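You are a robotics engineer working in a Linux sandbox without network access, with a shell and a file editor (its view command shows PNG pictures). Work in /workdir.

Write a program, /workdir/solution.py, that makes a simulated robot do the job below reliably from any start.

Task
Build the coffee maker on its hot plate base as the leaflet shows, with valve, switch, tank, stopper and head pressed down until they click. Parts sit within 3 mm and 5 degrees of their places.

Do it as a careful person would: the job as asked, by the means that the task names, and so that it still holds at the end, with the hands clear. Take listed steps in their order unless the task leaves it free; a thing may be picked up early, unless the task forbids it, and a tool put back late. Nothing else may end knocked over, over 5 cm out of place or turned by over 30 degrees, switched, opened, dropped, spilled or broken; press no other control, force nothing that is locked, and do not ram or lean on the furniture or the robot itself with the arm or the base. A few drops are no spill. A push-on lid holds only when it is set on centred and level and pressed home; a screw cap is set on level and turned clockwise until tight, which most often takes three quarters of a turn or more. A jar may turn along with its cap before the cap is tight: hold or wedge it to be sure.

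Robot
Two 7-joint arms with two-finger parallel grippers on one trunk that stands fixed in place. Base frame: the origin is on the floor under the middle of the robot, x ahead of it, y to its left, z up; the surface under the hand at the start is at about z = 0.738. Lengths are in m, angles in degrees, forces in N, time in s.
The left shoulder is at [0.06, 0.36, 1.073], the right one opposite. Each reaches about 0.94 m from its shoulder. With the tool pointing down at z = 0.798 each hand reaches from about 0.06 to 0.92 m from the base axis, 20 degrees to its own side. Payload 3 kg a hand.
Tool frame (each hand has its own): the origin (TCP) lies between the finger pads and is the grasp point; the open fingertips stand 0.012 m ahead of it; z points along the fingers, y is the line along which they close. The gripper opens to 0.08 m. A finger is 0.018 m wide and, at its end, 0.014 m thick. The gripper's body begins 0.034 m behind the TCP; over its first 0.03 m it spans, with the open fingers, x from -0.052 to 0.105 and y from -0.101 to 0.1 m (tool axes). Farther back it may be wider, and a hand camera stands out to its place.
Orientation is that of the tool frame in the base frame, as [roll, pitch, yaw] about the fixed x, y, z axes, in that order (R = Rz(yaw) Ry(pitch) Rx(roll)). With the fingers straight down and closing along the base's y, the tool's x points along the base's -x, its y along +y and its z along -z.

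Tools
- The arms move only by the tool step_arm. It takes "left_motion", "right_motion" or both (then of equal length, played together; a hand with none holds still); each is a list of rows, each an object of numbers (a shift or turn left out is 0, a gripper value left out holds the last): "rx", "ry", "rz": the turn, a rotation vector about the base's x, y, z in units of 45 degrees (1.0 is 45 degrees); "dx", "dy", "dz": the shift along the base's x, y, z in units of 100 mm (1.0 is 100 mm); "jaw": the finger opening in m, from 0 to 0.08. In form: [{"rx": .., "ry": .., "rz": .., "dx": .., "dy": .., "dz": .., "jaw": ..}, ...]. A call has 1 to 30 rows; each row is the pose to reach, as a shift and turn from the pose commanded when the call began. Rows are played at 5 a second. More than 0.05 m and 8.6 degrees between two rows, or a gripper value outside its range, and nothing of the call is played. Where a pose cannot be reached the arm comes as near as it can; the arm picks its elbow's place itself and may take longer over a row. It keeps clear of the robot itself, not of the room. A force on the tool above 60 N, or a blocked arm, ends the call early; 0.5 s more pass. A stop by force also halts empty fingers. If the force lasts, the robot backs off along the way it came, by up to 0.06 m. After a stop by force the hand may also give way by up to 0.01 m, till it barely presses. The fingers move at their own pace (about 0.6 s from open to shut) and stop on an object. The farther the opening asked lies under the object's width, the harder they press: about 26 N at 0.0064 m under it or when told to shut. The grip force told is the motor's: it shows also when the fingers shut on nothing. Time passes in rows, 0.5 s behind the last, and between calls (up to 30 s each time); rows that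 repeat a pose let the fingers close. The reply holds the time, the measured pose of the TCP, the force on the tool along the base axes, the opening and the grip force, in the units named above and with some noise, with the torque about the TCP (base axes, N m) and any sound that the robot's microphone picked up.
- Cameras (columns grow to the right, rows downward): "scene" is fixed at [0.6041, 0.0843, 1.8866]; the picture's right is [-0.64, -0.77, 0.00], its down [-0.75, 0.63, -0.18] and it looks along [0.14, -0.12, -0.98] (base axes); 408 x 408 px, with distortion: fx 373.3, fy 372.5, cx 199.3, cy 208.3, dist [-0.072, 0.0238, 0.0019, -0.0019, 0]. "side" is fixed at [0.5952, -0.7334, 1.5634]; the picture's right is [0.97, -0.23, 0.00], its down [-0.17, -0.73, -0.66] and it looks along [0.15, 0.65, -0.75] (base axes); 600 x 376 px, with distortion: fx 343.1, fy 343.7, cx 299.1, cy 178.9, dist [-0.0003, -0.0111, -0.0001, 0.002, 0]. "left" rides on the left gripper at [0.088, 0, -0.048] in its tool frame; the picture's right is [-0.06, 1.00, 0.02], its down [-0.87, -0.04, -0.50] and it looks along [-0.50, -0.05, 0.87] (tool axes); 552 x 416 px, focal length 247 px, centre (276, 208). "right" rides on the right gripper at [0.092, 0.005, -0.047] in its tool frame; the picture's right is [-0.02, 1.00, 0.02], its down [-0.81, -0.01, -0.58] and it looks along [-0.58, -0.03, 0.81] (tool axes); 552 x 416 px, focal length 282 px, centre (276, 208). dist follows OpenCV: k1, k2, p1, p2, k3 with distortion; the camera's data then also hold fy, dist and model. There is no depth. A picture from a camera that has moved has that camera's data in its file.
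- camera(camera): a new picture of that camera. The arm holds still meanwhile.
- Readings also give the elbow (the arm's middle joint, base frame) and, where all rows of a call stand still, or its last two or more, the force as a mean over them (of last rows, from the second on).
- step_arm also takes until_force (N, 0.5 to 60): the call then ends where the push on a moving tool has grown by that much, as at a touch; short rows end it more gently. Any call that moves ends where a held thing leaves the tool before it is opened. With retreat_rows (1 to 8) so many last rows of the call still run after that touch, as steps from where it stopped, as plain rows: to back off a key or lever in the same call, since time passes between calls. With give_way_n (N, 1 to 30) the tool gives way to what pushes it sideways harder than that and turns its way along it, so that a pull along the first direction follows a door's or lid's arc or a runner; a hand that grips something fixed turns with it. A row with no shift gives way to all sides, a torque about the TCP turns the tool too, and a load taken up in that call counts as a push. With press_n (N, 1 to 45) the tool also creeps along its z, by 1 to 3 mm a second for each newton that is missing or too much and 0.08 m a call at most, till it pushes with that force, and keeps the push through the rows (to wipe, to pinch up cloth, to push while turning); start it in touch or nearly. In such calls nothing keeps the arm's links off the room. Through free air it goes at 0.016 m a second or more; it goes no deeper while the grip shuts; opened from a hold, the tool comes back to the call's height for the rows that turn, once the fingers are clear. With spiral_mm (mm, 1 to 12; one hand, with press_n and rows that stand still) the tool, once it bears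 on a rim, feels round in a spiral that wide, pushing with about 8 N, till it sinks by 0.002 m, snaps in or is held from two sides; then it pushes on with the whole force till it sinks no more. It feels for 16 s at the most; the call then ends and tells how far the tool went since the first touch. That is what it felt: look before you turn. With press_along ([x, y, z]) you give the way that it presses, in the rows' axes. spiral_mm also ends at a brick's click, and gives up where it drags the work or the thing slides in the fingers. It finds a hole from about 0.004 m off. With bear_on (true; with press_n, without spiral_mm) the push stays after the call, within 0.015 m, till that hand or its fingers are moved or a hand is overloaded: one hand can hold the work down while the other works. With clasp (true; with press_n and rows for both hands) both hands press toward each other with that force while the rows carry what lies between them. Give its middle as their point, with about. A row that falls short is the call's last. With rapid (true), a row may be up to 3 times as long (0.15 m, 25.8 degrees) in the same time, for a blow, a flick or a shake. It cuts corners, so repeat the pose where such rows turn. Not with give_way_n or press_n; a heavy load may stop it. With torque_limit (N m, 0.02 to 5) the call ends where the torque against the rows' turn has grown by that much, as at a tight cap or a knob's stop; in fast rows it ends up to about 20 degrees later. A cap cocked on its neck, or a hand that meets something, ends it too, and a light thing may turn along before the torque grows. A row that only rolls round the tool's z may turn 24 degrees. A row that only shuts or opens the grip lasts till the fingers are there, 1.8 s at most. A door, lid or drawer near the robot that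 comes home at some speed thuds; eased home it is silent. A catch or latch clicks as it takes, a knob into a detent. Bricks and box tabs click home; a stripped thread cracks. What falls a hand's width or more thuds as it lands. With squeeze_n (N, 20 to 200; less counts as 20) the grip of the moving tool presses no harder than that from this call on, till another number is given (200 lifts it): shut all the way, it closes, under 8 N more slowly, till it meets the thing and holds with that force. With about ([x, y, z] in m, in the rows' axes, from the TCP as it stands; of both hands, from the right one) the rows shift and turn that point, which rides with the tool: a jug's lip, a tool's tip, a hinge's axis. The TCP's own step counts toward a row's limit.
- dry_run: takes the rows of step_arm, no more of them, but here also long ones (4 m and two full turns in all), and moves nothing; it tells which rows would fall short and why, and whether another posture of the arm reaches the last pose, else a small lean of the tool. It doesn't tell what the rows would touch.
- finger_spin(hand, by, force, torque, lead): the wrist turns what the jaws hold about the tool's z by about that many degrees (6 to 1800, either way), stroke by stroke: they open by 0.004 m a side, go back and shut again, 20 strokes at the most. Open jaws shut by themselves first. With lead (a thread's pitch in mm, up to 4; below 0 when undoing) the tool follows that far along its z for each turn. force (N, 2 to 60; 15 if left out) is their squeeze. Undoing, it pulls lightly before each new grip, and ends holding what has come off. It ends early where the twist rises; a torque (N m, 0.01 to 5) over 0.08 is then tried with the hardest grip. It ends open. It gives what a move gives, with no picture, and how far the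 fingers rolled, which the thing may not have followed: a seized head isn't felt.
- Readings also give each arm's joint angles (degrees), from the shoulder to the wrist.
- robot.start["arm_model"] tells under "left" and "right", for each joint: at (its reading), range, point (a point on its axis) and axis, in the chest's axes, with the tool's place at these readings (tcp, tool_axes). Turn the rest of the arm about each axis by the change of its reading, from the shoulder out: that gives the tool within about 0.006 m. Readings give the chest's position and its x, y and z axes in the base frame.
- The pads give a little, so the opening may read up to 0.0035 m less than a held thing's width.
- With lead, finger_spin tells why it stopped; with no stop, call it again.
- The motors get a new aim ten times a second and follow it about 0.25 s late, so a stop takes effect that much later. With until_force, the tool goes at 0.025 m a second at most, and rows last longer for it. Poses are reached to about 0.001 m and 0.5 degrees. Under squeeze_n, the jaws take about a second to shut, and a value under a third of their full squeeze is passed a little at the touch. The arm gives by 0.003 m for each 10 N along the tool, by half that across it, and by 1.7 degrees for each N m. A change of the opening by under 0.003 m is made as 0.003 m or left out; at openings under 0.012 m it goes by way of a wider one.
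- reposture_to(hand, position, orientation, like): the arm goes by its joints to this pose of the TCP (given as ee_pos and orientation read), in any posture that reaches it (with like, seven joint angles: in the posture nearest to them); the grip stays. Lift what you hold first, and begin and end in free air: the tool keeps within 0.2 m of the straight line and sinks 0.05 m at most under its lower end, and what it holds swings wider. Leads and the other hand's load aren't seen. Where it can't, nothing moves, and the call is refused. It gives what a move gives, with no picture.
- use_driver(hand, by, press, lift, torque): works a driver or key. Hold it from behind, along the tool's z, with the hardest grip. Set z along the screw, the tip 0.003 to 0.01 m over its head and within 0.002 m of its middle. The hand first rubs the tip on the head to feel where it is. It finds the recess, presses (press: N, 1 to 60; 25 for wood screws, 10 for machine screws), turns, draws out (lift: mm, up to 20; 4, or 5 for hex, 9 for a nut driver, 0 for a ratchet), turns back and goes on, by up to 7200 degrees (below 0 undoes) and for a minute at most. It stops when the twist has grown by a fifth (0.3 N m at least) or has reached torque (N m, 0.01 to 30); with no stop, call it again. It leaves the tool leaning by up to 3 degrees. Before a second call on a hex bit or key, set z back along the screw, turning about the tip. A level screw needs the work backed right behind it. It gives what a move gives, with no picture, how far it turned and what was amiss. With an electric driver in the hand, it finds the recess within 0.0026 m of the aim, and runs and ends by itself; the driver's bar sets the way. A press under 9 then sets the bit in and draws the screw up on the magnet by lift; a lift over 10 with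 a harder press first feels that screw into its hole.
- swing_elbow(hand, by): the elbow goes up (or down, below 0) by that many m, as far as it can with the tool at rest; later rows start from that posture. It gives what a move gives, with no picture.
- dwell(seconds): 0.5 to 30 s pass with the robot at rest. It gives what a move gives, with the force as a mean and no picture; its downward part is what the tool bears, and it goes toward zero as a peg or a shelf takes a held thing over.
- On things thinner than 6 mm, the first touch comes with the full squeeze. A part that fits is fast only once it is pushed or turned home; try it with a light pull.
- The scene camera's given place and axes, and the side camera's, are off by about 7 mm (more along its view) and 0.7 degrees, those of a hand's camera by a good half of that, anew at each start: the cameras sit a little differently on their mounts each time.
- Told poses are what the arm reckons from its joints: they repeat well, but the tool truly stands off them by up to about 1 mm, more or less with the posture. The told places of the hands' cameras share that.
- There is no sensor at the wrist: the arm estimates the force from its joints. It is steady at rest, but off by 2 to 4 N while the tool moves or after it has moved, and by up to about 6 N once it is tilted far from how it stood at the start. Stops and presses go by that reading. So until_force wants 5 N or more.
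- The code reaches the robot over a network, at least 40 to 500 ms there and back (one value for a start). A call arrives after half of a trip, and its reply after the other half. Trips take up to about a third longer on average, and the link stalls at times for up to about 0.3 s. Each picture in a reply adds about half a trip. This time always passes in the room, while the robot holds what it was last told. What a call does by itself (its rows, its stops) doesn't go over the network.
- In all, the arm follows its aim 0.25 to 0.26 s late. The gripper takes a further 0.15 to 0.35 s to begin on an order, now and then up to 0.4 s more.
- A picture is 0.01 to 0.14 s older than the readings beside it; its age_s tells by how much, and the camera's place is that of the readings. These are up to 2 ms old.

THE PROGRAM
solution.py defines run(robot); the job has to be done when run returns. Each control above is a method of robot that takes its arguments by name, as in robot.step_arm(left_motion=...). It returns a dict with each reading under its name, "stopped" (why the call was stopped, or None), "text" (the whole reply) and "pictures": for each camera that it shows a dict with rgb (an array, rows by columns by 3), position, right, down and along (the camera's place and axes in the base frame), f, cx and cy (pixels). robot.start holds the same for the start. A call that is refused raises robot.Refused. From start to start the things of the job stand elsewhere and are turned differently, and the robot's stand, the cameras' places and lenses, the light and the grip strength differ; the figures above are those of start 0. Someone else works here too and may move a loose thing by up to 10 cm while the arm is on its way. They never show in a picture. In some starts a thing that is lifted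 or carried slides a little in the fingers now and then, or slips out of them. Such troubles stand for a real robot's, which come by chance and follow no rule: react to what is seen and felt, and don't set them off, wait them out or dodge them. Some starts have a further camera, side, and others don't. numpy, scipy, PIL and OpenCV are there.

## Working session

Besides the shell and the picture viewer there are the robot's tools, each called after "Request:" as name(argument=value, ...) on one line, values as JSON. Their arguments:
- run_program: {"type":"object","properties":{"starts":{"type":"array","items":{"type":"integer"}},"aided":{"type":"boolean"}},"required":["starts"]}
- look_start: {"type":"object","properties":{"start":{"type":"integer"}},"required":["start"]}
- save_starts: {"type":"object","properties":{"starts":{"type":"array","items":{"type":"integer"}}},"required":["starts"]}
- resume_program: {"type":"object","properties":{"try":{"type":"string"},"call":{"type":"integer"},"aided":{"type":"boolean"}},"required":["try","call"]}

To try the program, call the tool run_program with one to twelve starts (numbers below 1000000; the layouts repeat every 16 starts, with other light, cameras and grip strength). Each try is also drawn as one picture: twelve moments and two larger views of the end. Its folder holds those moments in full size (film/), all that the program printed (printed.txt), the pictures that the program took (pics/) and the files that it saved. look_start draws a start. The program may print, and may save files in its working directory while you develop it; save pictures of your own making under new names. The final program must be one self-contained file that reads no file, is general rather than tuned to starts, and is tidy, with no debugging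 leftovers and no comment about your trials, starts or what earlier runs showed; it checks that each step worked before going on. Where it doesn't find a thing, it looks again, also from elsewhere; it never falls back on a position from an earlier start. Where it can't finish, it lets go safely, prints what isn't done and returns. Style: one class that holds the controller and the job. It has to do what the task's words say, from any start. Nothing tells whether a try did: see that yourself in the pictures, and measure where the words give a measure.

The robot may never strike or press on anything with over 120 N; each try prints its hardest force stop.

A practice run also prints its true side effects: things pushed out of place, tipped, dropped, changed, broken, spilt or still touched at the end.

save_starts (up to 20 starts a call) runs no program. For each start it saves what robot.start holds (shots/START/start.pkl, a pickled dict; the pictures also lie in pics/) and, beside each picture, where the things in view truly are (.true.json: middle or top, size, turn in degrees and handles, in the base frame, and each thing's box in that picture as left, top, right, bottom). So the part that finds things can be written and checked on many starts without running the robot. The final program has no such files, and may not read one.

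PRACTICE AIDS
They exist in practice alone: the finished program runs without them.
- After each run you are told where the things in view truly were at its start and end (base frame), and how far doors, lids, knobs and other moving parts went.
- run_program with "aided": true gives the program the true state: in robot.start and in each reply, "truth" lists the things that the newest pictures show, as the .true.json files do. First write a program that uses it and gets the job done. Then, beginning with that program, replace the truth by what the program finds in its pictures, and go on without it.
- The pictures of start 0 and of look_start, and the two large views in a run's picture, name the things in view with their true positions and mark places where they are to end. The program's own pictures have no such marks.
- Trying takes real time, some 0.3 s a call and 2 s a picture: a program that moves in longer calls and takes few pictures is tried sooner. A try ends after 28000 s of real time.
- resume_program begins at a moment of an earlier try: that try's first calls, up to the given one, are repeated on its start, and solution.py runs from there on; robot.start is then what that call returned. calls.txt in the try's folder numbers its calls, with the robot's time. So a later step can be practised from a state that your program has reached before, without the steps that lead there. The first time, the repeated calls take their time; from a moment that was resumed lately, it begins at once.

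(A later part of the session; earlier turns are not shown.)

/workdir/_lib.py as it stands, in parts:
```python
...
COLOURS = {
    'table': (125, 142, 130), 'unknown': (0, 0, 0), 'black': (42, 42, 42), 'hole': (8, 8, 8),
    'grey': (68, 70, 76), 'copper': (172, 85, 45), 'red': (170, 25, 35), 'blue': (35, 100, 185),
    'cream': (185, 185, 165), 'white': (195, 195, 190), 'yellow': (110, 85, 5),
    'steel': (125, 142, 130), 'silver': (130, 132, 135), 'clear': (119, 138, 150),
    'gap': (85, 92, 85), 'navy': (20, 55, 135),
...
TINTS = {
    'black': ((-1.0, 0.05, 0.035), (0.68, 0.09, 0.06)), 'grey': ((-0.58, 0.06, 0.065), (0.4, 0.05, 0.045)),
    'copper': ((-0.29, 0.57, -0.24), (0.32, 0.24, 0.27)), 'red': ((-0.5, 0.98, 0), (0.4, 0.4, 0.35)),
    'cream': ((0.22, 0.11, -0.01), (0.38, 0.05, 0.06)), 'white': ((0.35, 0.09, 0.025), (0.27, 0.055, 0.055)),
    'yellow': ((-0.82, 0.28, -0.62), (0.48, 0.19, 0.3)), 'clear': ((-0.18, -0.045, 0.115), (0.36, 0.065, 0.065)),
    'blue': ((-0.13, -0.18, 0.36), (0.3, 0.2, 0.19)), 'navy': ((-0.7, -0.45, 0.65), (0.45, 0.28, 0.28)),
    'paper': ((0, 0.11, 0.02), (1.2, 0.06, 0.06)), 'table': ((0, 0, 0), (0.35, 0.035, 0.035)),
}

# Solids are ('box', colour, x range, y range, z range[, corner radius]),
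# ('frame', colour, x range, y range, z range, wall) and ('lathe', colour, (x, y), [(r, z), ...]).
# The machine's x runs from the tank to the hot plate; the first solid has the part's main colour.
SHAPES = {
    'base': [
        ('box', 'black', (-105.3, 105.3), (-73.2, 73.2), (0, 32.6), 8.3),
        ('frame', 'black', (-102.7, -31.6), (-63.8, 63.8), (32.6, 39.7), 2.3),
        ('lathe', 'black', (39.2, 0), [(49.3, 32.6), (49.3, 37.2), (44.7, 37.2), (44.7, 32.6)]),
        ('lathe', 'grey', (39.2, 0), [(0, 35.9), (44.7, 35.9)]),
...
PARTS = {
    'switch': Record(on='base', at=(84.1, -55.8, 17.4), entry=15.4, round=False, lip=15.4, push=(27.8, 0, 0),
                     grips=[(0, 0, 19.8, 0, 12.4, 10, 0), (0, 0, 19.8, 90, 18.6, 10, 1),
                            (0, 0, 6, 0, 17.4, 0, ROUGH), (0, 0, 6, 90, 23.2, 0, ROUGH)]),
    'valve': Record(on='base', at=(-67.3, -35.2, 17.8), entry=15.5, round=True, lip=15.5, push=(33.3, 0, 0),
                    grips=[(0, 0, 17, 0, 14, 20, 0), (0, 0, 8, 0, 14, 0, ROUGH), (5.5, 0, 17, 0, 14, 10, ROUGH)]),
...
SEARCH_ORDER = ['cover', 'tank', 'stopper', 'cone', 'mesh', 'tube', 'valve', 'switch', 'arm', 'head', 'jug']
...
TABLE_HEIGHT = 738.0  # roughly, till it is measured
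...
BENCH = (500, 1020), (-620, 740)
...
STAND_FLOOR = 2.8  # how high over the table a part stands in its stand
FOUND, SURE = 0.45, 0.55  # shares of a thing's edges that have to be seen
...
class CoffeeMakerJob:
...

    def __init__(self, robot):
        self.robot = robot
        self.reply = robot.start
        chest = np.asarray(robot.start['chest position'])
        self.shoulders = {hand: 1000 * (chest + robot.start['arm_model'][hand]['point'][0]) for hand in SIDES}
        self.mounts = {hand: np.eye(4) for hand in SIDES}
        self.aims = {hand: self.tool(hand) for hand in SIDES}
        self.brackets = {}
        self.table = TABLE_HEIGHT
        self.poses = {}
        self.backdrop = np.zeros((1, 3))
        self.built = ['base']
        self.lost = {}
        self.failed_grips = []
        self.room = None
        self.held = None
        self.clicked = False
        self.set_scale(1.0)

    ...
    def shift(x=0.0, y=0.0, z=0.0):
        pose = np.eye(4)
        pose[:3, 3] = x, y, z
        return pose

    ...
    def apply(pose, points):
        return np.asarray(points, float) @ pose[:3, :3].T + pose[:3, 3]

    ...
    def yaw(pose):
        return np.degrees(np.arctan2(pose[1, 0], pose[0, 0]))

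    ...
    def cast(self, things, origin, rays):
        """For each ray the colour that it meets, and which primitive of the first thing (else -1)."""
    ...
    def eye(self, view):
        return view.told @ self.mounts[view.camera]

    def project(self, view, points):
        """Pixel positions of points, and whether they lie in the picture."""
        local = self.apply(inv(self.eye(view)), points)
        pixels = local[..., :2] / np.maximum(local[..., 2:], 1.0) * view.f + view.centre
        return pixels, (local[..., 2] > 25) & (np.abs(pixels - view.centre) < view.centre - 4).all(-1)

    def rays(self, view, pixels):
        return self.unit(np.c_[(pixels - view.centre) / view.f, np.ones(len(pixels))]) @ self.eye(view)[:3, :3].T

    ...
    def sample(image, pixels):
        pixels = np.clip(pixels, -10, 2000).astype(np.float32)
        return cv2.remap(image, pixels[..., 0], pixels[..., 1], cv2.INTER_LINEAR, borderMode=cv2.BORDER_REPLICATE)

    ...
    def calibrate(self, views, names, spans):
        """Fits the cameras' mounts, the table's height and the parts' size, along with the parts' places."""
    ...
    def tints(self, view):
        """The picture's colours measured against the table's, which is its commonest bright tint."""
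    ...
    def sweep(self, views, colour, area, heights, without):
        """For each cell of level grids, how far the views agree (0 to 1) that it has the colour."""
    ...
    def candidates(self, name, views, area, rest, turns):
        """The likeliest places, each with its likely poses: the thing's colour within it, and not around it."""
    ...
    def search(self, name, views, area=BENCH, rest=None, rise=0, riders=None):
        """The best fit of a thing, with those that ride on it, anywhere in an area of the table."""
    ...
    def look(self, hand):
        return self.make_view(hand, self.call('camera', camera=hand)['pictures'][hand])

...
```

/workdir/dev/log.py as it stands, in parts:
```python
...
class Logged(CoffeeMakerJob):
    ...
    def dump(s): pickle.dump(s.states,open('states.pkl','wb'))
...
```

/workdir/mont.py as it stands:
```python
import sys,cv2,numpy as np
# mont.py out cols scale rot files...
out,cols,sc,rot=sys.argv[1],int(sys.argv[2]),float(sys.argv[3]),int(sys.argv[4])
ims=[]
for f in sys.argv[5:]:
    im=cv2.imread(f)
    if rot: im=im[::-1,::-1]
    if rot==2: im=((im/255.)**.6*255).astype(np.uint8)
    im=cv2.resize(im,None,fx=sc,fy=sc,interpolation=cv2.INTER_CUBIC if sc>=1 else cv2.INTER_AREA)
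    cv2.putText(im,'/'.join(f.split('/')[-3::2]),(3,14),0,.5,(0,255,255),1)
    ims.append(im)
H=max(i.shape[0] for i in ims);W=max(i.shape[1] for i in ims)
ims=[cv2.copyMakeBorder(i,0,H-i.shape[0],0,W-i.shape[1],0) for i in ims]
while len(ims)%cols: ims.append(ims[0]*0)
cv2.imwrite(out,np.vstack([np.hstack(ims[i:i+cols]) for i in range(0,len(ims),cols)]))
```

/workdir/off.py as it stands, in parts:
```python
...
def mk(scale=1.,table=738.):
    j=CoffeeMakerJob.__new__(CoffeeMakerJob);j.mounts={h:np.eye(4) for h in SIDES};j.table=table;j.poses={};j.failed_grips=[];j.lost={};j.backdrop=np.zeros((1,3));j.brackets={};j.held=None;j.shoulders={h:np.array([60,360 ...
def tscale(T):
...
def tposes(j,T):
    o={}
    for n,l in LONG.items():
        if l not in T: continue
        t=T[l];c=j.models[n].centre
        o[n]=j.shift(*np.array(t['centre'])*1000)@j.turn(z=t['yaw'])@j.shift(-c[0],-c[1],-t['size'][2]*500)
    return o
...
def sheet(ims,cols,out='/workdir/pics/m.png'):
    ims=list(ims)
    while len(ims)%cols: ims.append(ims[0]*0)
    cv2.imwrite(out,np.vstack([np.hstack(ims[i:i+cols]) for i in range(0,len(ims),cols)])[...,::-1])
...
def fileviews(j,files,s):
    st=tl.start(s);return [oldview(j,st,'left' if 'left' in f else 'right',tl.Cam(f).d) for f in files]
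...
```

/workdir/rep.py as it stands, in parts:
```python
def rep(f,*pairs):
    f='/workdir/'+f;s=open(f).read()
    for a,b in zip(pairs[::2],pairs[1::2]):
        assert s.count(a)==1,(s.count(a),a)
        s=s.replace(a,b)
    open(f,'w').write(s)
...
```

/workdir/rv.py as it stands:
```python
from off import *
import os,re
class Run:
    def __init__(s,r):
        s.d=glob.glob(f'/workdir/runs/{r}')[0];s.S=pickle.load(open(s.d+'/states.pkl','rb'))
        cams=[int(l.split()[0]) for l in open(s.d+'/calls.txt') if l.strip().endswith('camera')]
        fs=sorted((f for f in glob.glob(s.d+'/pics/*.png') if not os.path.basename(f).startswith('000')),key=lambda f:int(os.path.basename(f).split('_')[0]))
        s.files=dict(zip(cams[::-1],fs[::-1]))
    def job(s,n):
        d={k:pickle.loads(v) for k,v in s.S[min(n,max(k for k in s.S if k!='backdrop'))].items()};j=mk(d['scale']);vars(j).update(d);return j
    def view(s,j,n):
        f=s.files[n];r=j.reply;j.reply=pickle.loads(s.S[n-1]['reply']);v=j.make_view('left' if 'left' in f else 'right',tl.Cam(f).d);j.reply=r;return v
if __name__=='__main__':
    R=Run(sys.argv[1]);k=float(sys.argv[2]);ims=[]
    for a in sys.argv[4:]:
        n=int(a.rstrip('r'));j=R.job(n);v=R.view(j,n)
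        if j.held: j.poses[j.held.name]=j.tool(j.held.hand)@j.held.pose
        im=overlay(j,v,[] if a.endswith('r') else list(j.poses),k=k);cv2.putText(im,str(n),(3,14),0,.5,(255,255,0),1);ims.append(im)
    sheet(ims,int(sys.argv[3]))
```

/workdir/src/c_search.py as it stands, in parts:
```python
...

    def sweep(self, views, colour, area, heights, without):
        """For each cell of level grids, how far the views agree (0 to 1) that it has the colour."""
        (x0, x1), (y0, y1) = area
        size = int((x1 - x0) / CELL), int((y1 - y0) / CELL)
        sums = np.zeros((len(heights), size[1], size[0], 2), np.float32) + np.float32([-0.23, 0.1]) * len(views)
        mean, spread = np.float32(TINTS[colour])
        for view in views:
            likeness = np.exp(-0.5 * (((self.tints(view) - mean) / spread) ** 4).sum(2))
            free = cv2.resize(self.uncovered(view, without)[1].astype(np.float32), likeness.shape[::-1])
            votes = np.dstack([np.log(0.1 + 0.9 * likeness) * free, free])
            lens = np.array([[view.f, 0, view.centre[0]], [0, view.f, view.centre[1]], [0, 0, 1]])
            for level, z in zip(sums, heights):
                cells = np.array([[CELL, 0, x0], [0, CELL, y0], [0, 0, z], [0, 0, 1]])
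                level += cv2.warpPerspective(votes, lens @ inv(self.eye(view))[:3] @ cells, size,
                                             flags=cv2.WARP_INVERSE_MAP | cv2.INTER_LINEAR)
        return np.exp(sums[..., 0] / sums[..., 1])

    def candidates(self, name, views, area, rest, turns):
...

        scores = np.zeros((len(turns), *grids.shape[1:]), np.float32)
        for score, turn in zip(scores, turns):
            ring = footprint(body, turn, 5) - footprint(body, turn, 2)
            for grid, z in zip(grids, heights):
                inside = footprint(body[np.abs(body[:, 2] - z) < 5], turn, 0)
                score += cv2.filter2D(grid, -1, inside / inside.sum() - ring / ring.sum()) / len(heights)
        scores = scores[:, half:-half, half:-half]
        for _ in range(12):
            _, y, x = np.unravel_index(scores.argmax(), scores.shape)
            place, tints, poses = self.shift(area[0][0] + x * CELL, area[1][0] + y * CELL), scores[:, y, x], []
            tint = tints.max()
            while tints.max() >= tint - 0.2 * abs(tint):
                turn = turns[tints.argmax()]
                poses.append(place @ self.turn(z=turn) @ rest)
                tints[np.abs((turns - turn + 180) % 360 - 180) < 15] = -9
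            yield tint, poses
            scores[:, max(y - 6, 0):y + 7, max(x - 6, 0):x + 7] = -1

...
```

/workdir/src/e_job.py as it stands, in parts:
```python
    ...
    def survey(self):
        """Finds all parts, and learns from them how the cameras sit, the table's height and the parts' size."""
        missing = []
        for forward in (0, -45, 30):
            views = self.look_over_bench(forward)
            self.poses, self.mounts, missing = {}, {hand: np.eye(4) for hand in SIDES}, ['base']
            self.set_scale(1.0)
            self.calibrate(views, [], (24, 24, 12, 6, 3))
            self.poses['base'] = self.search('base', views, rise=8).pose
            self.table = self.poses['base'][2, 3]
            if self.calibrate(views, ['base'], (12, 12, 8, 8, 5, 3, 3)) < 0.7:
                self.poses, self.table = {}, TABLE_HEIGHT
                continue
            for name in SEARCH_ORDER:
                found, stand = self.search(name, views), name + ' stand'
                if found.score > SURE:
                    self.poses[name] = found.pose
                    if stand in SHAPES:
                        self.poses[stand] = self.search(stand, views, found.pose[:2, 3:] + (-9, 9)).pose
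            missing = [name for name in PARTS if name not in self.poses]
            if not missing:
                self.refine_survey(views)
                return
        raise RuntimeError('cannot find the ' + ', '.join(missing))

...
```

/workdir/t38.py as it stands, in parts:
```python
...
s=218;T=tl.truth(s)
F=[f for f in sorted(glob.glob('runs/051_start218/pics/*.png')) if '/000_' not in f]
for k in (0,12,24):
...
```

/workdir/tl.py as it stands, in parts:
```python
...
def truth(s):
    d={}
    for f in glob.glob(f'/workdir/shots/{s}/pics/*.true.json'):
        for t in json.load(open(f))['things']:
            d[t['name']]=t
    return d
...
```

View /workdir/pics/m.png

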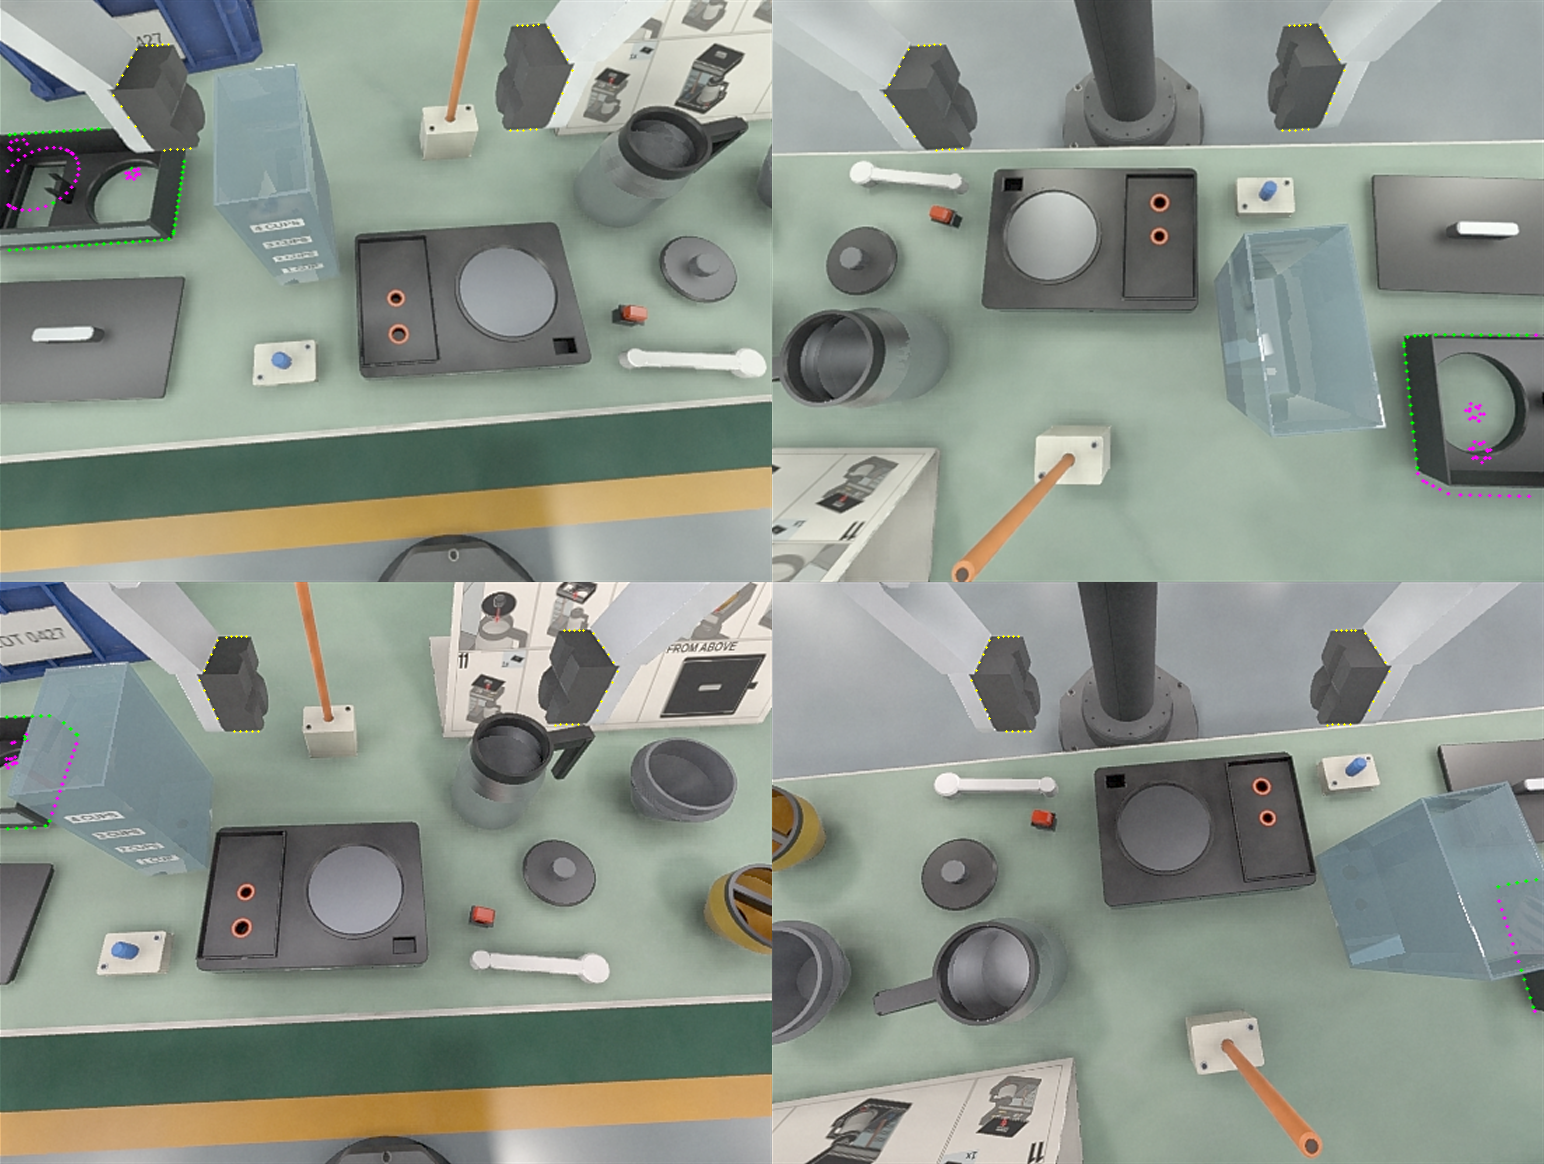

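```bash
cd /workdir && export OMP_NUM_THREADS=1 && cat > t39.py <<'E'
from off import *
s=218;T=tl.truth(s)
F=[f for f in sorted(glob.glob('runs/051_start218/pics/*.png')) if '/000_' not in f]
j=mk();vs=fileviews(j,F[:12],s);j.calibrate(vs,[],(24,24,12,6,3))
for t,ps in j.candidates('base',vs,BENCH,j.shift(z=738),np.arange(0,360,6)):
    print('%.3f'%t,ps[0][:2,3],[round(j.yaw(p)) for p in ps][:6])
P=tposes(j,T)
for n in ('base','cover','head','stopper','cone','tank','mesh','arm','jug'):
    o=[]
    for v in vs:
        rows,cols=v.rgb.shape[:2];px=np.stack(np.meshgrid(np.arange(1,cols,3),np.arange(1,rows,3)),-1).reshape(-1,2)
        c,pr=j.cast([(n,P[n])]+[i for i in P.items() if i[0]!=n]+v.hands,j.eye(v)[:3,3],j.rays(v,px))
        k=(pr>=0)&(c==list(COLOURS).index(j.models[n].main))
        if k.sum()>20: o.append(np.median(j.tints(v)[px[k,1],px[k,0]],0))
    print(n,np.min(o,0),np.median(o,0),np.max(o,0),TINTS[j.models[n].main])
g=j.sweep(vs,'black',BENCH,[770],())[0];cv2.imwrite('pics/m.png',cv2.resize((g.T[::-1,::-1]*255).astype('u1'),None,fx=2,fy=2))
E
python3 t39.py
```

```text
0.228 [806. 466.] [90]
0.188 [827. 490.] [144, 162, 126]
0.184 [800. 487.] [96, 78]
0.176 [809. 445.] [-90, -72]
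0.175 [764. 493.] [180, 30]
0.174 [830. 511.] [174, -168]
0.173 [827. 469.] [102, 120, 144, 72]
0.166 [848. 490.] [144, 0, 126, 162]
0.165 [782. 514.] [-6, 12, -24]
0.158 [800. 538.] [96, -54, -78]
0.156 [827. 532.] [-144, -162, -126, 72, -102]
0.155 [809. 511.] [84, -72, -96, 174, -54, -168]
base [-0.76  0.1   0.05] [-0.55  0.11  0.09] [-0.39  0.13  0.14] ((-1.0, 0.05, 0.035), (0.68, 0.09, 0.06))
cover [-0.79  0.06  0.04] [-0.5   0.1   0.09] [-0.1   0.15  0.13] ((-1.0, 0.05, 0.035), (0.68, 0.09, 0.06))
head [-1.13  0.01  0.04] [-1.05  0.03  0.06] [-0.77  0.1   0.09] ((-1.0, 0.05, 0.035), (0.68, 0.09, 0.06))
stopper [-0.92  0.08  0.06] [-0.59  0.11  0.1 ] [-0.24  0.13  0.12] ((-1.0, 0.05, 0.035), (0.68, 0.09, 0.06))
cone [-0.71  0.03  0.07] [-0.62  0.09  0.13] [-0.58  0.1   0.14] ((-0.58, 0.06, 0.065), (0.4, 0.05, 0.045))
tank [-0.28 -0.09  0.12] [-0.12 -0.05  0.15] [ 0.09 -0.02  0.17] ((-0.18, -0.045, 0.115), (0.36, 0.065, 0.065))
mesh [-0.97  0.24 -0.62] [-0.69  0.4  -0.59] [-0.47  0.49 -0.42] ((-0.82, 0.28, -0.62), (0.48, 0.19, 0.3))
arm [0.38 0.11 0.07] [0.45 0.15 0.11] [0.48 0.16 0.11] ((0.35, 0.09, 0.025), (0.27, 0.055, 0.055))
jug [-0.98  0.05  0.05] [-0.84  0.09  0.07] [-0.53  0.11  0.1 ] ((-1.0, 0.05, 0.035), (0.68, 0.09, 0.06))
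```

View /workdir/pics/m.png

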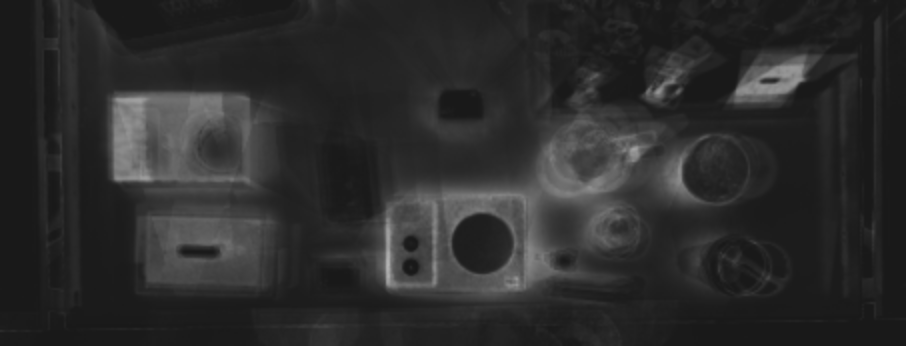

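```bash
cd /workdir; cp -r src src_bak7; export OMP_NUM_THREADS=1; ls shots | tr '\n' ' '; ls -d runs/* | sed 's/runs.//;s/_start/:/' | tr '\n' ' '; python3 mont.py pics/m.png 4 0.7 1 shots/218/pics/000_left.png shots/218/pics/000_right.png shots/3/pics/000_left.png shots/3/pics/000_right.png; df -h . | tail -1
```

```text
0 1 10 11 12 13 14 15 16 17 18 2 218 26 3 32 33 4 5 6 7 8 9 002:10 003:10 004:10 006:10 007:0 007:1 007:11 007:12 007:13 007:2 007:3 007:4 007:5 007:6 007:7 007:8 008:10 009:10 010:10 011:10 012:10 013:10 014:10 015:100 015:101 015:102 015:103 016:102 016:104 016:105 016:106 016:107 016:108 016:109 016:110 017:104 018:101 018:111 018:112 018:113 018:114 018:115 019:114 019:115 020:115 020:116 020:117 020:118 020:119 020:130 021:130 022:130 023:130 024:130 025:114 026:102 027:120 027:121 027:122 028:123 028:124 028:125 028:126 028:127 028:128 029:129 029:131 029:132 029:133 030:129 031:134 031:135 031:136 031:137 032:135 032:137 032:138 032:139 033:137 034:137 035:123 036:144 036:145 036:146 036:147 036:148 036:150 036:152 036:154 037:200 037:201 037:202 037:203 038:154 038:201 038:202 039:154 040:204 040:205 040:206 040:207 040:208 040:209 041:209 042:209 043:210 043:211 043:212 043:213 043:214 043:215 044:210 045:160 045:161 045:166 046:160 047:160 048:160 049:162 049:163 049:165 049:169 049:171 049:172 049:173 049:175 050:162 050:169 050:175 051:216 051:217 051:218 051:219 051:220 051:221 /dev/vda        252G  6.0G   76G   8% /
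```

View /workdir/pics/m.png

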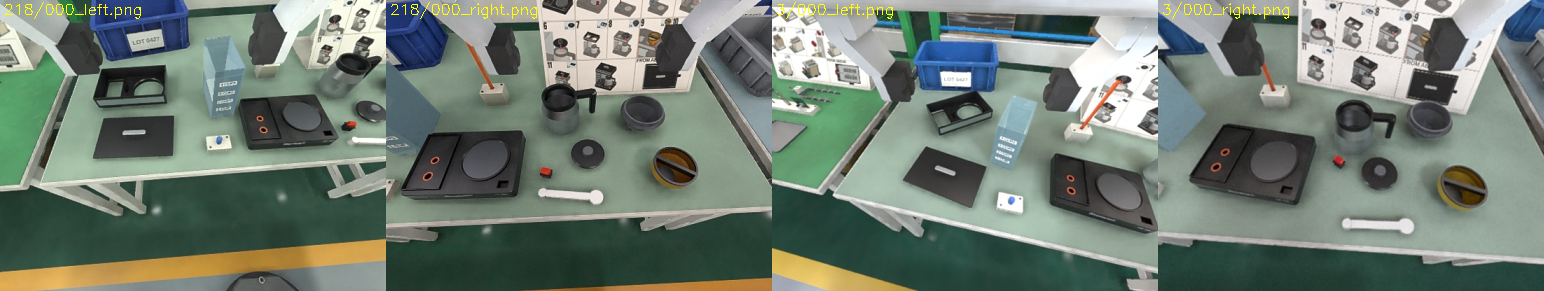

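Request:
save_starts(starts=[1000,1001,1002,1003,1004,1005,1006,1007,1008,1009,1010,1011,1012,1013,1014,1015,1016,1017,1018,1019])

```text
shots/1000: start.pkl, pics/000_scene.true.json, pics/000_right.true.json, pics/000_left.true.json, pics/000_side.true.json
shots/1001: start.pkl, pics/000_scene.true.json, pics/000_right.true.json, pics/000_left.true.json, pics/000_side.true.json
shots/1002: start.pkl, pics/000_scene.true.json, pics/000_right.true.json, pics/000_left.true.json, pics/000_side.true.json
shots/1003: start.pkl, pics/000_scene.true.json, pics/000_right.true.json, pics/000_left.true.json, pics/000_side.true.json
shots/1004: start.pkl, pics/000_scene.true.json, pics/000_right.true.json, pics/000_left.true.json, pics/000_side.true.json
shots/1005: start.pkl, pics/000_scene.true.json, pics/000_right.true.json, pics/000_left.true.json, pics/000_side.true.json
shots/1006: start.pkl, pics/000_scene.true.json, pics/000_right.true.json, pics/000_left.true.json, pics/000_side.true.json
shots/1007: start.pkl, pics/000_scene.true.json, pics/000_right.true.json, pics/000_left.true.json, pics/000_side.true.json
shots/1008: start.pkl, pics/000_scene.true.json, pics/000_right.true.json, pics/000_left.true.json, pics/000_side.true.json
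shots/1009: start.pkl, pics/000_scene.true.json, pics/000_right.true.json, pics/000_left.true.json, pics/000_side.true.json
shots/1010: start.pkl, pics/000_scene.true.json, pics/000_right.true.json, pics/000_left.true.json, pics/000_side.true.json
shots/1011: start.pkl, pics/000_scene.true.json, pics/000_right.true.json, pics/000_left.true.json, pics/000_side.true.json
shots/1012: start.pkl, pics/000_scene.true.json, pics/000_right.true.json, pics/000_left.true.json, pics/000_side.true.json
shots/1013: start.pkl, pics/000_scene.true.json, pics/000_right.true.json, pics/000_left.true.json, pics/000_side.true.json
shots/1014: start.pkl, pics/000_scene.true.json, pics/000_right.true.json, pics/000_left.true.json, pics/000_side.true.json
shots/1015: start.pkl, pics/000_scene.true.json, pics/000_right.true.json, pics/000_left.true.json, pics/000_side.true.json
shots/1016: start.pkl, pics/000_scene.true.json, pics/000_right.true.json, pics/000_left.true.json, pics/000_side.true.json
shots/1017: start.pkl, pics/000_scene.true.json, pics/000_right.true.json, pics/000_left.true.json, pics/000_side.true.json
shots/1018: start.pkl, pics/000_scene.true.json, pics/000_right.true.json, pics/000_left.true.json, pics/000_side.true.json
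shots/1019: start.pkl, pics/000_scene.true.json, pics/000_right.true.json, pics/000_left.true.json, pics/000_side.true.json
```

Request:
save_starts(starts=[200,203,204,205,206,207,208,210,211,212,213,214,215,216,217,219,220,221])

```text
shots/200: start.pkl, pics/000_scene.true.json, pics/000_right.true.json, pics/000_left.true.json, pics/000_side.true.json
shots/203: start.pkl, pics/000_scene.true.json, pics/000_right.true.json, pics/000_left.true.json, pics/000_side.true.json
shots/204: start.pkl, pics/000_scene.true.json, pics/000_right.true.json, pics/000_left.true.json, pics/000_side.true.json
shots/205: start.pkl, pics/000_scene.true.json, pics/000_right.true.json, pics/000_left.true.json, pics/000_side.true.json
shots/206: start.pkl, pics/000_scene.true.json, pics/000_right.true.json, pics/000_left.true.json, pics/000_side.true.json
shots/207: start.pkl, pics/000_scene.true.json, pics/000_right.true.json, pics/000_left.true.json, pics/000_side.true.json
shots/208: start.pkl, pics/000_scene.true.json, pics/000_right.true.json, pics/000_left.true.json, pics/000_side.true.json
shots/210: start.pkl, pics/000_scene.true.json, pics/000_right.true.json, pics/000_left.true.json, pics/000_side.true.json
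shots/211: start.pkl, pics/000_scene.true.json, pics/000_right.true.json, pics/000_left.true.json, pics/000_side.true.json
shots/212: start.pkl, pics/000_scene.true.json, pics/000_right.true.json, pics/000_left.true.json, pics/000_side.true.json
shots/213: start.pkl, pics/000_scene.true.json, pics/000_right.true.json, pics/000_left.true.json, pics/000_side.true.json
shots/214: start.pkl, pics/000_scene.true.json, pics/000_right.true.json, pics/000_left.true.json, pics/000_side.true.json
shots/215: start.pkl, pics/000_scene.true.json, pics/000_right.true.json, pics/000_left.true.json, pics/000_side.true.json
shots/216: start.pkl, pics/000_scene.true.json, pics/000_right.true.json, pics/000_left.true.json, pics/000_side.true.json
shots/217: start.pkl, pics/000_scene.true.json, pics/000_right.true.json, pics/000_left.true.json, pics/000_side.true.json
shots/219: start.pkl, pics/000_scene.true.json, pics/000_right.true.json, pics/000_left.true.json, pics/000_side.true.json
shots/220: start.pkl, pics/000_scene.true.json, pics/000_right.true.json, pics/000_left.true.json, pics/000_side.true.json
shots/221: start.pkl, pics/000_scene.true.json, pics/000_right.true.json, pics/000_left.true.json, pics/000_side.true.json
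```

```bash
cd /workdir && export OMP_NUM_THREADS=1 && mkdir -p cache && cat > t40.py <<'E'
# caches the 12 survey views of each start, with solved poses: cache/S.pkl
from rv import *
seen=set()
for d in sorted(glob.glob('runs/0[1-9]*'),reverse=True):
    r,s=d[5:].split('_start');s=int(s)
    if int(r)<15 or s in seen or s%2!=int(sys.argv[1]) or os.path.exists(f'cache/{s}.pkl'): continue
    F=[f for f in sorted(glob.glob(d+'/pics/*.png')) if '/000_' not in f and 'scene' not in f][:12]
    if [('left' in f) for f in F]!=[True]*6+[False]*6 or int(os.path.basename(F[0])[:3])>12: continue
    j=mk()
    try:
        if os.path.exists(f'shots/{s}'): vs=fileviews(j,F,s)
        else:
            R=Run(d[5:]);vs=[R.view(j,c) for c in sorted(R.files) if R.files[c] in F]
    except Exception as e: print(d,'skip',repr(e)[:50]);continue
    seen.add(s)
    j.calibrate(vs,[],(24,24,12,6,3))
    if s==218: j.poses=tposes(j,tl.truth(s));j.table=735;j.calibrate(vs,['base'],(12,12,8,8,5,3,3));sc={}
    else:
        j.poses['base']=j.search('base',vs,rise=8).pose;j.table=j.poses['base'][2,3];sc={'base':j.calibrate(vs,['base'],(12,12,8,8,5,3,3))}
        for n in SEARCH_ORDER:
            f=j.search(n,vs);j.poses[n]=f.pose;sc[n]=f.score
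    j.calibrate(vs,['base']+[n for n in PARTS if n!='tube'],(4,3,2))
    for v in vs: v.rgb=v.rgb.astype('u1');v.tints=None
    pickle.dump((vs,j.poses,j.mounts,j.scale,j.table),open(f'cache/{s}.pkl','wb'))
    low={n:round(x,2) for n,x in sc.items() if x<.68}
    if low: print(s,low,flush=True)
E
(python3 t40.py 0 > /tmp/a0 2>&1 & python3 t40.py 1 > /tmp/a1 2>&1; wait); cat /tmp/a0 /tmp/a1; ls cache | wc -l
```

```text
Traceback (most recent call last):
  File "/workdir/t40.py", line 16, in <module>
    j.calibrate(vs,[],(24,24,12,6,3))
    ~~~~~~~~~~~^^^^^^^^^^^^^^^^^^^^^^
  File "/workdir/_lib.py", line 576, in calibrate
    step, score = self.solve(rows, matches, span, slack, total)
                  ~~~~~~~~~~^^^^^^^^^^^^^^^^^^^^^^^^^^^^^^^^^^^
  File "/workdir/_lib.py", line 504, in solve
    rows, step = np.vstack(rows), np.zeros(len(slack))
                 ~~~~~~~~~^^^^^^
ValueError: need at least one array to concatenate
Traceback (most recent call last):
  File "/workdir/t40.py", line 16, in <module>
    j.calibrate(vs,[],(24,24,12,6,3))
    ~~~~~~~~~~~^^^^^^^^^^^^^^^^^^^^^^
  File "/workdir/_lib.py", line 576, in calibrate
    step, score = self.solve(rows, matches, span, slack, total)
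                  ~~~~~~~~~~^^^^^^^^^^^^^^^^^^^^^^^^^^^^^^^^^^^
  File "/workdir/_lib.py", line 504, in solve
    rows, step = np.vstack(rows), np.zeros(len(slack))
                 ~~~~~~~~~^^^^^^
ValueError: need at least one array to concatenate
6
```

```bash
cd /workdir && export OMP_NUM_THREADS=1 && sed -i "s/if R.files\[c\] in F\]/if R.files[c][9:] in F];assert len(vs)==12/" t40.py && (python3 t40.py 0 > /tmp/a0 2>&1 & python3 t40.py 1 > /tmp/a1 2>&1; wait); cat /tmp/a0 /tmp/a1 | tail -30; ls cache | wc -l
```

```text
runs/040_start209 skip FileNotFoundError(2, 'No such file or directory')
runs/038_start201 skip AttributeError("'CoffeeMakerJob' object has no att
runs/037_start201 skip FileNotFoundError(2, 'No such file or directory')
runs/036_start147 skip AttributeError("'CoffeeMakerJob' object has no att
runs/036_start145 skip AttributeError("'CoffeeMakerJob' object has no att
runs/032_start139 skip AttributeError("'CoffeeMakerJob' object has no att
runs/032_start137 skip AttributeError("'CoffeeMakerJob' object has no att
runs/032_start135 skip AttributeError("'CoffeeMakerJob' object has no att
runs/031_start137 skip AttributeError("'CoffeeMakerJob' object has no att
runs/031_start135 skip AttributeError("'CoffeeMakerJob' object has no att
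runs/029_start133 skip AttributeError("'CoffeeMakerJob' object has no att
runs/029_start131 skip AttributeError("'CoffeeMakerJob' object has no att
runs/029_start129 skip AttributeError("'CoffeeMakerJob' object has no att
runs/028_start127 skip AttributeError("'CoffeeMakerJob' object has no att
runs/028_start125 skip AttributeError("'CoffeeMakerJob' object has no att
runs/028_start123 skip AttributeError("'CoffeeMakerJob' object has no att
runs/027_start121 skip AttributeError("'CoffeeMakerJob' object has no att
runs/020_start119 skip AttributeError("'CoffeeMakerJob' object has no att
runs/020_start117 skip AttributeError("'CoffeeMakerJob' object has no att
runs/020_start115 skip AttributeError("'CoffeeMakerJob' object has no att
runs/019_start115 skip AttributeError("'CoffeeMakerJob' object has no att
runs/018_start115 skip AttributeError("'CoffeeMakerJob' object has no att
runs/018_start113 skip AttributeError("'CoffeeMakerJob' object has no att
runs/018_start111 skip AttributeError("'CoffeeMakerJob' object has no att
runs/018_start101 skip AttributeError("'CoffeeMakerJob' object has no att
runs/016_start109 skip AttributeError("'CoffeeMakerJob' object has no att
runs/016_start107 skip AttributeError("'CoffeeMakerJob' object has no att
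runs/016_start105 skip AttributeError("'CoffeeMakerJob' object has no att
runs/015_start103 skip AttributeError("'CoffeeMakerJob' object has no att
runs/015_start101 skip AttributeError("'CoffeeMakerJob' object has no att
19
```

```bash
cd /workdir && export OMP_NUM_THREADS=1 && sed -i "s/^    j=mk()$/    j=mk();j.reply=None/" t40.py && (python3 t40.py 0 > /tmp/a0 2>&1 & python3 t40.py 1 > /tmp/a1 2>&1; wait); cat /tmp/a0 /tmp/a1 | cut -c1-100| tail -20; ls cache | wc -l
```

```text
Still running in the background as job /tmp/bash_jobs.1000/f5d3c638b63c (pid 14260).
```

```bash
cd /workdir; cat /tmp/a0 /tmp/a1 | cut -c1-100| tail -20; ls cache | wc -l; cat > t41.py <<'E'
# colour statistics per start and view: table, finger, parts (log rgb medians)
from off import *
def load(s):
    vs,P,M,sc,tb=pickle.load(open(f'cache/{s}.pkl','rb'));j=mk(sc,tb);j.poses=P;j.mounts=M
    for v in vs: v.rgb=v.rgb.astype('f4')
    return j,vs
S=sorted(int(f[6:-4]) for f in glob.glob('cache/*.pkl'))
if __name__=='__main__':
    j,vs=load(218);ims=[]
    for s in (218,200,213):
      j,vs=load(s)
      for v in (vs[2],vs[8]):
        im=v.rgb.astype('u1')
        pts=np.array([(10,sd*(40+y),z) for sd in(1,-1) for y,z in [(10,-12),(13,-16),(15,-20),(17,-24),(12,-20),(14,-24),(15,-28)]])
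        for p in j.project(v,j.apply(v.tool,pts))[0]: cv2.circle(im,tuple(int(q) for q in p),2,(255,0,0),-1)
        ims.append(im[::-1,::-1][:150].copy())
    sheet(ims,2)
E
OMP_NUM_THREADS=1 python3 t41.py
```

```text
162 {'tube': 0.67}
146 {'arm': 0.66}
144 {'tube': 0.68}
138 {'arm': 0.56}
128 {'tube': 0.67}
120 {'tube': 0.65, 'arm': 0.67}
112 {'tube': 0.68}
104 {'tube': 0.67}
102 {'arm': 0.66}
100 {'tube': 0.67}
175 {'arm': 0.66}
163 {'arm': 0.65}
161 {'tube': 0.68, 'arm': 0.65}
209 {'tube': 0.68}
201 {'arm': 0.66}
131 {'arm': 0.62}
127 {'tube': 0.67}
125 {'cone': 0.62}
123 {'tube': 0.67}
111 {'tube': 0.65}
79
```

View /workdir/pics/m.png

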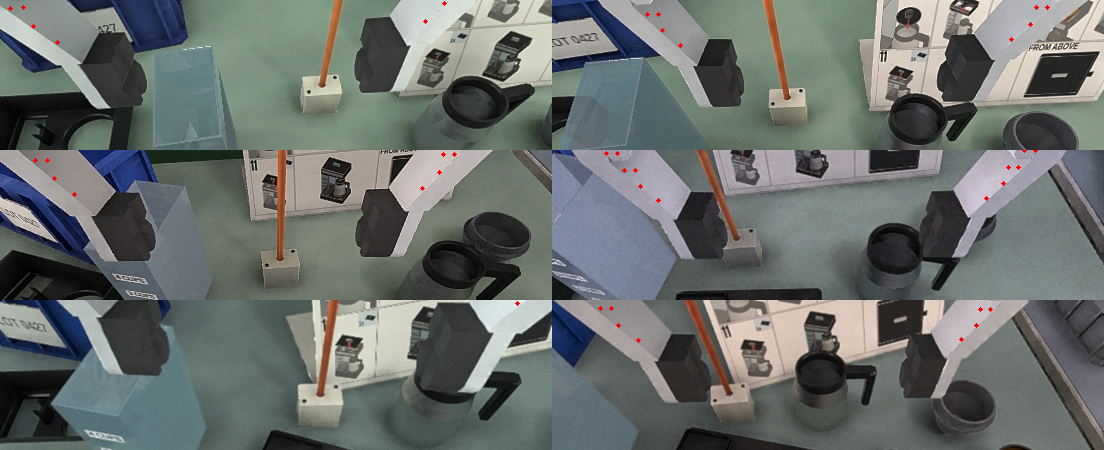

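```bash
cd /workdir; cat > t42.py <<'E'
from t41 import *
D={};ims=[]
for s in S:
    j,vs=load(s);rows=[]
    for v in vs:
        pts=np.array([(x,sd*(v.opening/2+y),z) for sd in(1,-1) for x,y,z in [(3,8,-8),(6,8,-8),(6,9,-11),(8,11.5,-6),(8,12,-2),(8,12,2)]])
        px,ok=j.project(v,j.apply(v.tool,pts));c=j.sample(cv2.blur(v.rgb,(3,3)),px[None])[0][ok]
        r={'finger':np.median(c,0),'n':ok.sum(),'fall':c}
        t=j.tints(v);r['ft']=np.median(j.sample(t,px[None])[0][ok],0)
        g=np.stack(np.meshgrid(np.arange(1,552,4),np.arange(1,416,4)),-1).reshape(-1,2);rays=j.rays(v,g)
        for n in ('base','cover','head','stopper','cone','tank','arm','jug'):
            c,pr=j.cast([(n,j.poses[n])]+[i for i in j.poses.items() if i[0]!=n]+v.hands,j.eye(v)[:3,3],rays)
            k=(pr>=0)&(c==list(COLOURS).index(j.models[n].main))
            if k.sum()>15: r[n]=np.median(t[g[k,1],g[k,0]],0)
        rows.append(r)
        if s in(218,200,213) and (v is vs[2] or v is vs[8]):
            im=v.rgb.astype('u1')
            for p in px: cv2.circle(im,tuple(int(q) for q in p),1,(255,0,0),-1)
            ims.append(im[::-1,::-1][:130].copy())
    D[s]=rows
pickle.dump(D,open('col.pkl','wb'));sheet(ims,2)
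E
cat > t43.py <<'E'
import pickle,numpy as np
np.set_printoptions(precision=3,suppress=True,linewidth=170)
D=pickle.load(open('col.pkl','rb'));S=list(D);print(len(S),'min n',min(r['n'] for s in D for r in D[s]),'max finger',max(r['finger'].max() for s in D for r in D[s]))
F=np.array([np.median([r['ft'] for r in D[s]],0) for s in S]);print('finger',F.mean(0),F.std(0),F.min(0),F.max(0),'218',F[S.index(218)],'within',np.mean([np.std([r['ft'] for r in D[s]],0) for s in S],0))
for n in ('base','cover','head','stopper','cone','tank','arm','jug'):
    A=np.array([np.median([r[n] for r in D[s] if n in r],0) for s in S]);k=np.array([np.polyfit(F[:,i],A[:,i],1)[0] for i in range(3)]);B=A-k*(F-F.mean(0))
    print(n,'mean',A.mean(0),'sd',A.std(0),'k',k,'sd after',B.std(0),'218',A[S.index(218)]-A.mean(0),B[S.index(218)]-B.mean(0))
E
export OMP_NUM_THREADS=1; python3 t42.py; python3 t43.py
```

```text
81 min n 4 max finger 254.88889
finger [0.249 0.085 0.053] [0.101 0.018 0.024] [0.028 0.048 0.01 ] [0.465 0.136 0.12 ] 218 [0.352 0.114 0.12 ] within [0.072 0.01  0.011]
base mean [-0.729  0.081  0.032] sd [0.093 0.016 0.02 ] k [0.433 0.769 0.691] sd after [0.082 0.009 0.011] 218 [0.174 0.03  0.057] [0.129 0.007 0.011]
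cover mean [-0.62   0.083  0.037] sd [0.116 0.019 0.02 ] k [0.548 0.788 0.748] sd after [0.102 0.013 0.01 ] 218 [0.113 0.017 0.053] [ 0.057 -0.006  0.003]
head mean [-1.141  0.027  0.019] sd [0.061 0.015 0.015] k [0.203 0.555 0.465] sd after [0.058 0.012 0.01 ] 218 [0.094 0.006 0.037] [ 0.073 -0.01   0.006]
stopper mean [-0.751  0.078  0.036] sd [0.092 0.016 0.019] k [0.36  0.755 0.688] sd after [0.085 0.009 0.009] 218 [0.158 0.041 0.067] [0.121 0.019 0.021]
cone mean [-0.702  0.059  0.065] sd [0.079 0.016 0.02 ] k [0.474 0.784 0.78 ] sd after [0.063 0.008 0.008] 218 [0.079 0.037 0.064] [0.03  0.014 0.011]
tank mean [-0.192 -0.048  0.099] sd [0.125 0.024 0.029] k [1.081 0.955 0.912] sd after [0.062 0.017 0.019] 218 [ 0.074 -0.007  0.047] [-0.037 -0.034 -0.015]
arm mean [0.319 0.101 0.03 ] sd [0.093 0.017 0.023] k [0.652 0.817 0.922] sd after [0.066 0.009 0.008] 218 [0.141 0.051 0.07 ] [0.074 0.027 0.008]
jug mean [-0.911  0.051  0.019] sd [0.087 0.017 0.016] k [0.432 0.758 0.543] sd after [0.075 0.01  0.01 ] 218 [0.088 0.021 0.047] [ 0.043 -0.001  0.011]
```

View /workdir/pics/m.png

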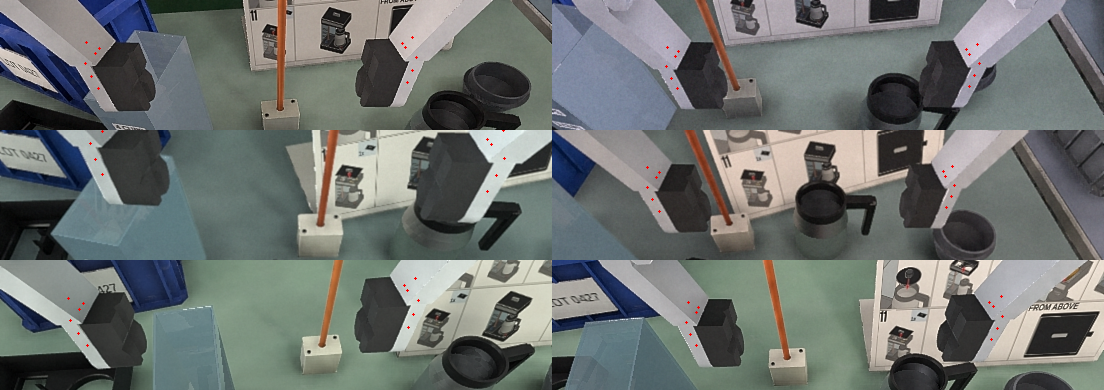

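```bash
cd /workdir; grep -n "def __init__" -B2 -A3 src/*.py | head; grep -n "TINTS = " -B2 src/*.py; cat rep.py; python3 - <<'E'
from rep import *
import glob
f=[g for g in glob.glob('src/*.py') if "'paper': ((0," in open(g).read()][0]
rep(f,"""'table': ((0, 0, 0), (0.35, 0.035, 0.035)),
}
""","""'table': ((0, 0, 0), (0.35, 0.035, 0.035)),
}
# The table's own colour varies.  The pale fingers show by how much: their usual tint, the share of
# its change that the other tints follow, and spots on a finger at which to look.
FINGER_TINT, TINGE_SHARE = (0.25, 0.085, 0.053), (0.55, 0.8, 0.75)
FINGER_SPOTS = (3, 8, -8), (6, 8, -8), (6, 9, -11), (8, 11.5, -6), (8, 12, -2), (8, 12, 2)
""")
f=[g for g in glob.glob('src/*.py') if "def __init__" in open(g).read()][0]
rep(f,"""        self.table = TABLE_HEIGHT
""","""        self.table = TABLE_HEIGHT
        self.tinge = np.zeros(3)
""")
rep('src/c_search.py',"""    def sweep(self,""",'''    def balance(self, views):
        """Notes how the table's own colour shifts the tints of all else."""
        seen = []
        for view, side in product(views, (1, -1)):
            spots = np.add(FINGER_SPOTS, (0, view.opening / 2, 0)) * (1, side, 1)
            pixels, shown = self.project(view, self.apply(view.tool, spots))
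            seen += list(self.sample(self.tints(view), pixels[None])[0, shown])
        self.tinge = (np.median(seen, axis=0) - FINGER_TINT) * TINGE_SHARE

    def sweep(self,''',
"""        mean, spread = np.float32(TINTS[colour])
""","""        mean, spread = np.float32(TINTS[colour])
        mean += self.tinge * (colour != 'table')
""",
"        for _ in range(12):\n            _, y, x","        for apart in 6 + np.arange(12) * half // 20:\n            _, y, x",
"scores[:, max(y - 6, 0):y + 7, max(x - 6, 0):x + 7] = -1","scores[:, max(y - apart, 0):y + apart + 1, max(x - apart, 0):x + apart + 1] = -1")
rep('src/e_job.py',"""(24, 24, 12, 6, 3))
""","""(24, 24, 12, 6, 3))
            self.balance(views)
""",
"for forward in (0, -45, 30):","for forward, enough in ((0, SURE), (-45, SURE), (30, FOUND)):",
"if found.score > SURE:\n                    self.poses[name] = found.pose","if found.score > enough:\n                    self.poses[name] = found.pose")
rep('off.py',"j.table=table;","j.table=table;j.tinge=np.zeros(3);")
E
cat > t44.py <<'E'
# rank and colour score of the true place among the candidates, with and without balance
from t41 import *
out={}
for s in S[int(sys.argv[1])::2]:
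    j,vs=load(s);P=j.poses;j.poses={};j.balance(vs);tg=j.tinge
    for n in ['base']+SEARCH_ORDER:
        for k,t in enumerate((0*tg,tg)):
            j.tinge=t;rest=j.shift(z=j.table+STAND_FLOOR*(n+' stand' in SHAPES));sp=n in PARTS and PARTS[n].round
            C=list(j.candidates(n,vs,BENCH,rest,np.arange(0,360,360 if sp else 6)))
            d=[np.linalg.norm((c[1][0]-P[n])[:2,3]) for c in C];i=int(np.argmin(d))
            out[s,n,k]=(i,d[i],C[i][0],max([c[0] for c,x in zip(C,d) if x>40]+[0]))
        j.poses[n]=P[n]
pickle.dump(out,open(f'/tmp/r{sys.argv[1]}.pkl','wb'))
E
export OMP_NUM_THREADS=1; python3 -c "import off"; (python3 t44.py 0 & sleep 5; python3 t44.py 1; wait)
```

```text
src/a2_consts.py-88-    """Finds the parts, plans and makes the moves, and checks each step of the leaflet."""
src/a2_consts.py-89-
src/a2_consts.py:90:    def __init__(self, robot):
src/a2_consts.py-91-        self.robot = robot
src/a2_consts.py-92-        self.reply = robot.start
src/a2_consts.py-93-        chest = np.asarray(robot.start['chest position'])
src/a_shapes.py-24-
src/a_shapes.py-25-# How the main colours look against the table: log brightness, red / green, blue / green; and their spread.
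src/a_shapes.py:26:TINTS = {
def rep(f,*pairs):
    f='/workdir/'+f;s=open(f).read()
    for a,b in zip(pairs[::2],pairs[1::2]):
        assert s.count(a)==1,(s.count(a),a)
        s=s.replace(a,b)
    open(f,'w').write(s)
def sub(f,a,b,new):
    import re
    s=open('/workdir/'+f).read();t,n=re.subn(r'    def %s\(.*?(?=    def %s\()'%(a,b),lambda m:new,s,flags=re.S);assert n==1;open('/workdir/'+f,'w').write(t)
Still running in the background as job /tmp/bash_jobs.1000/db7222050270 (pid 14662).
```

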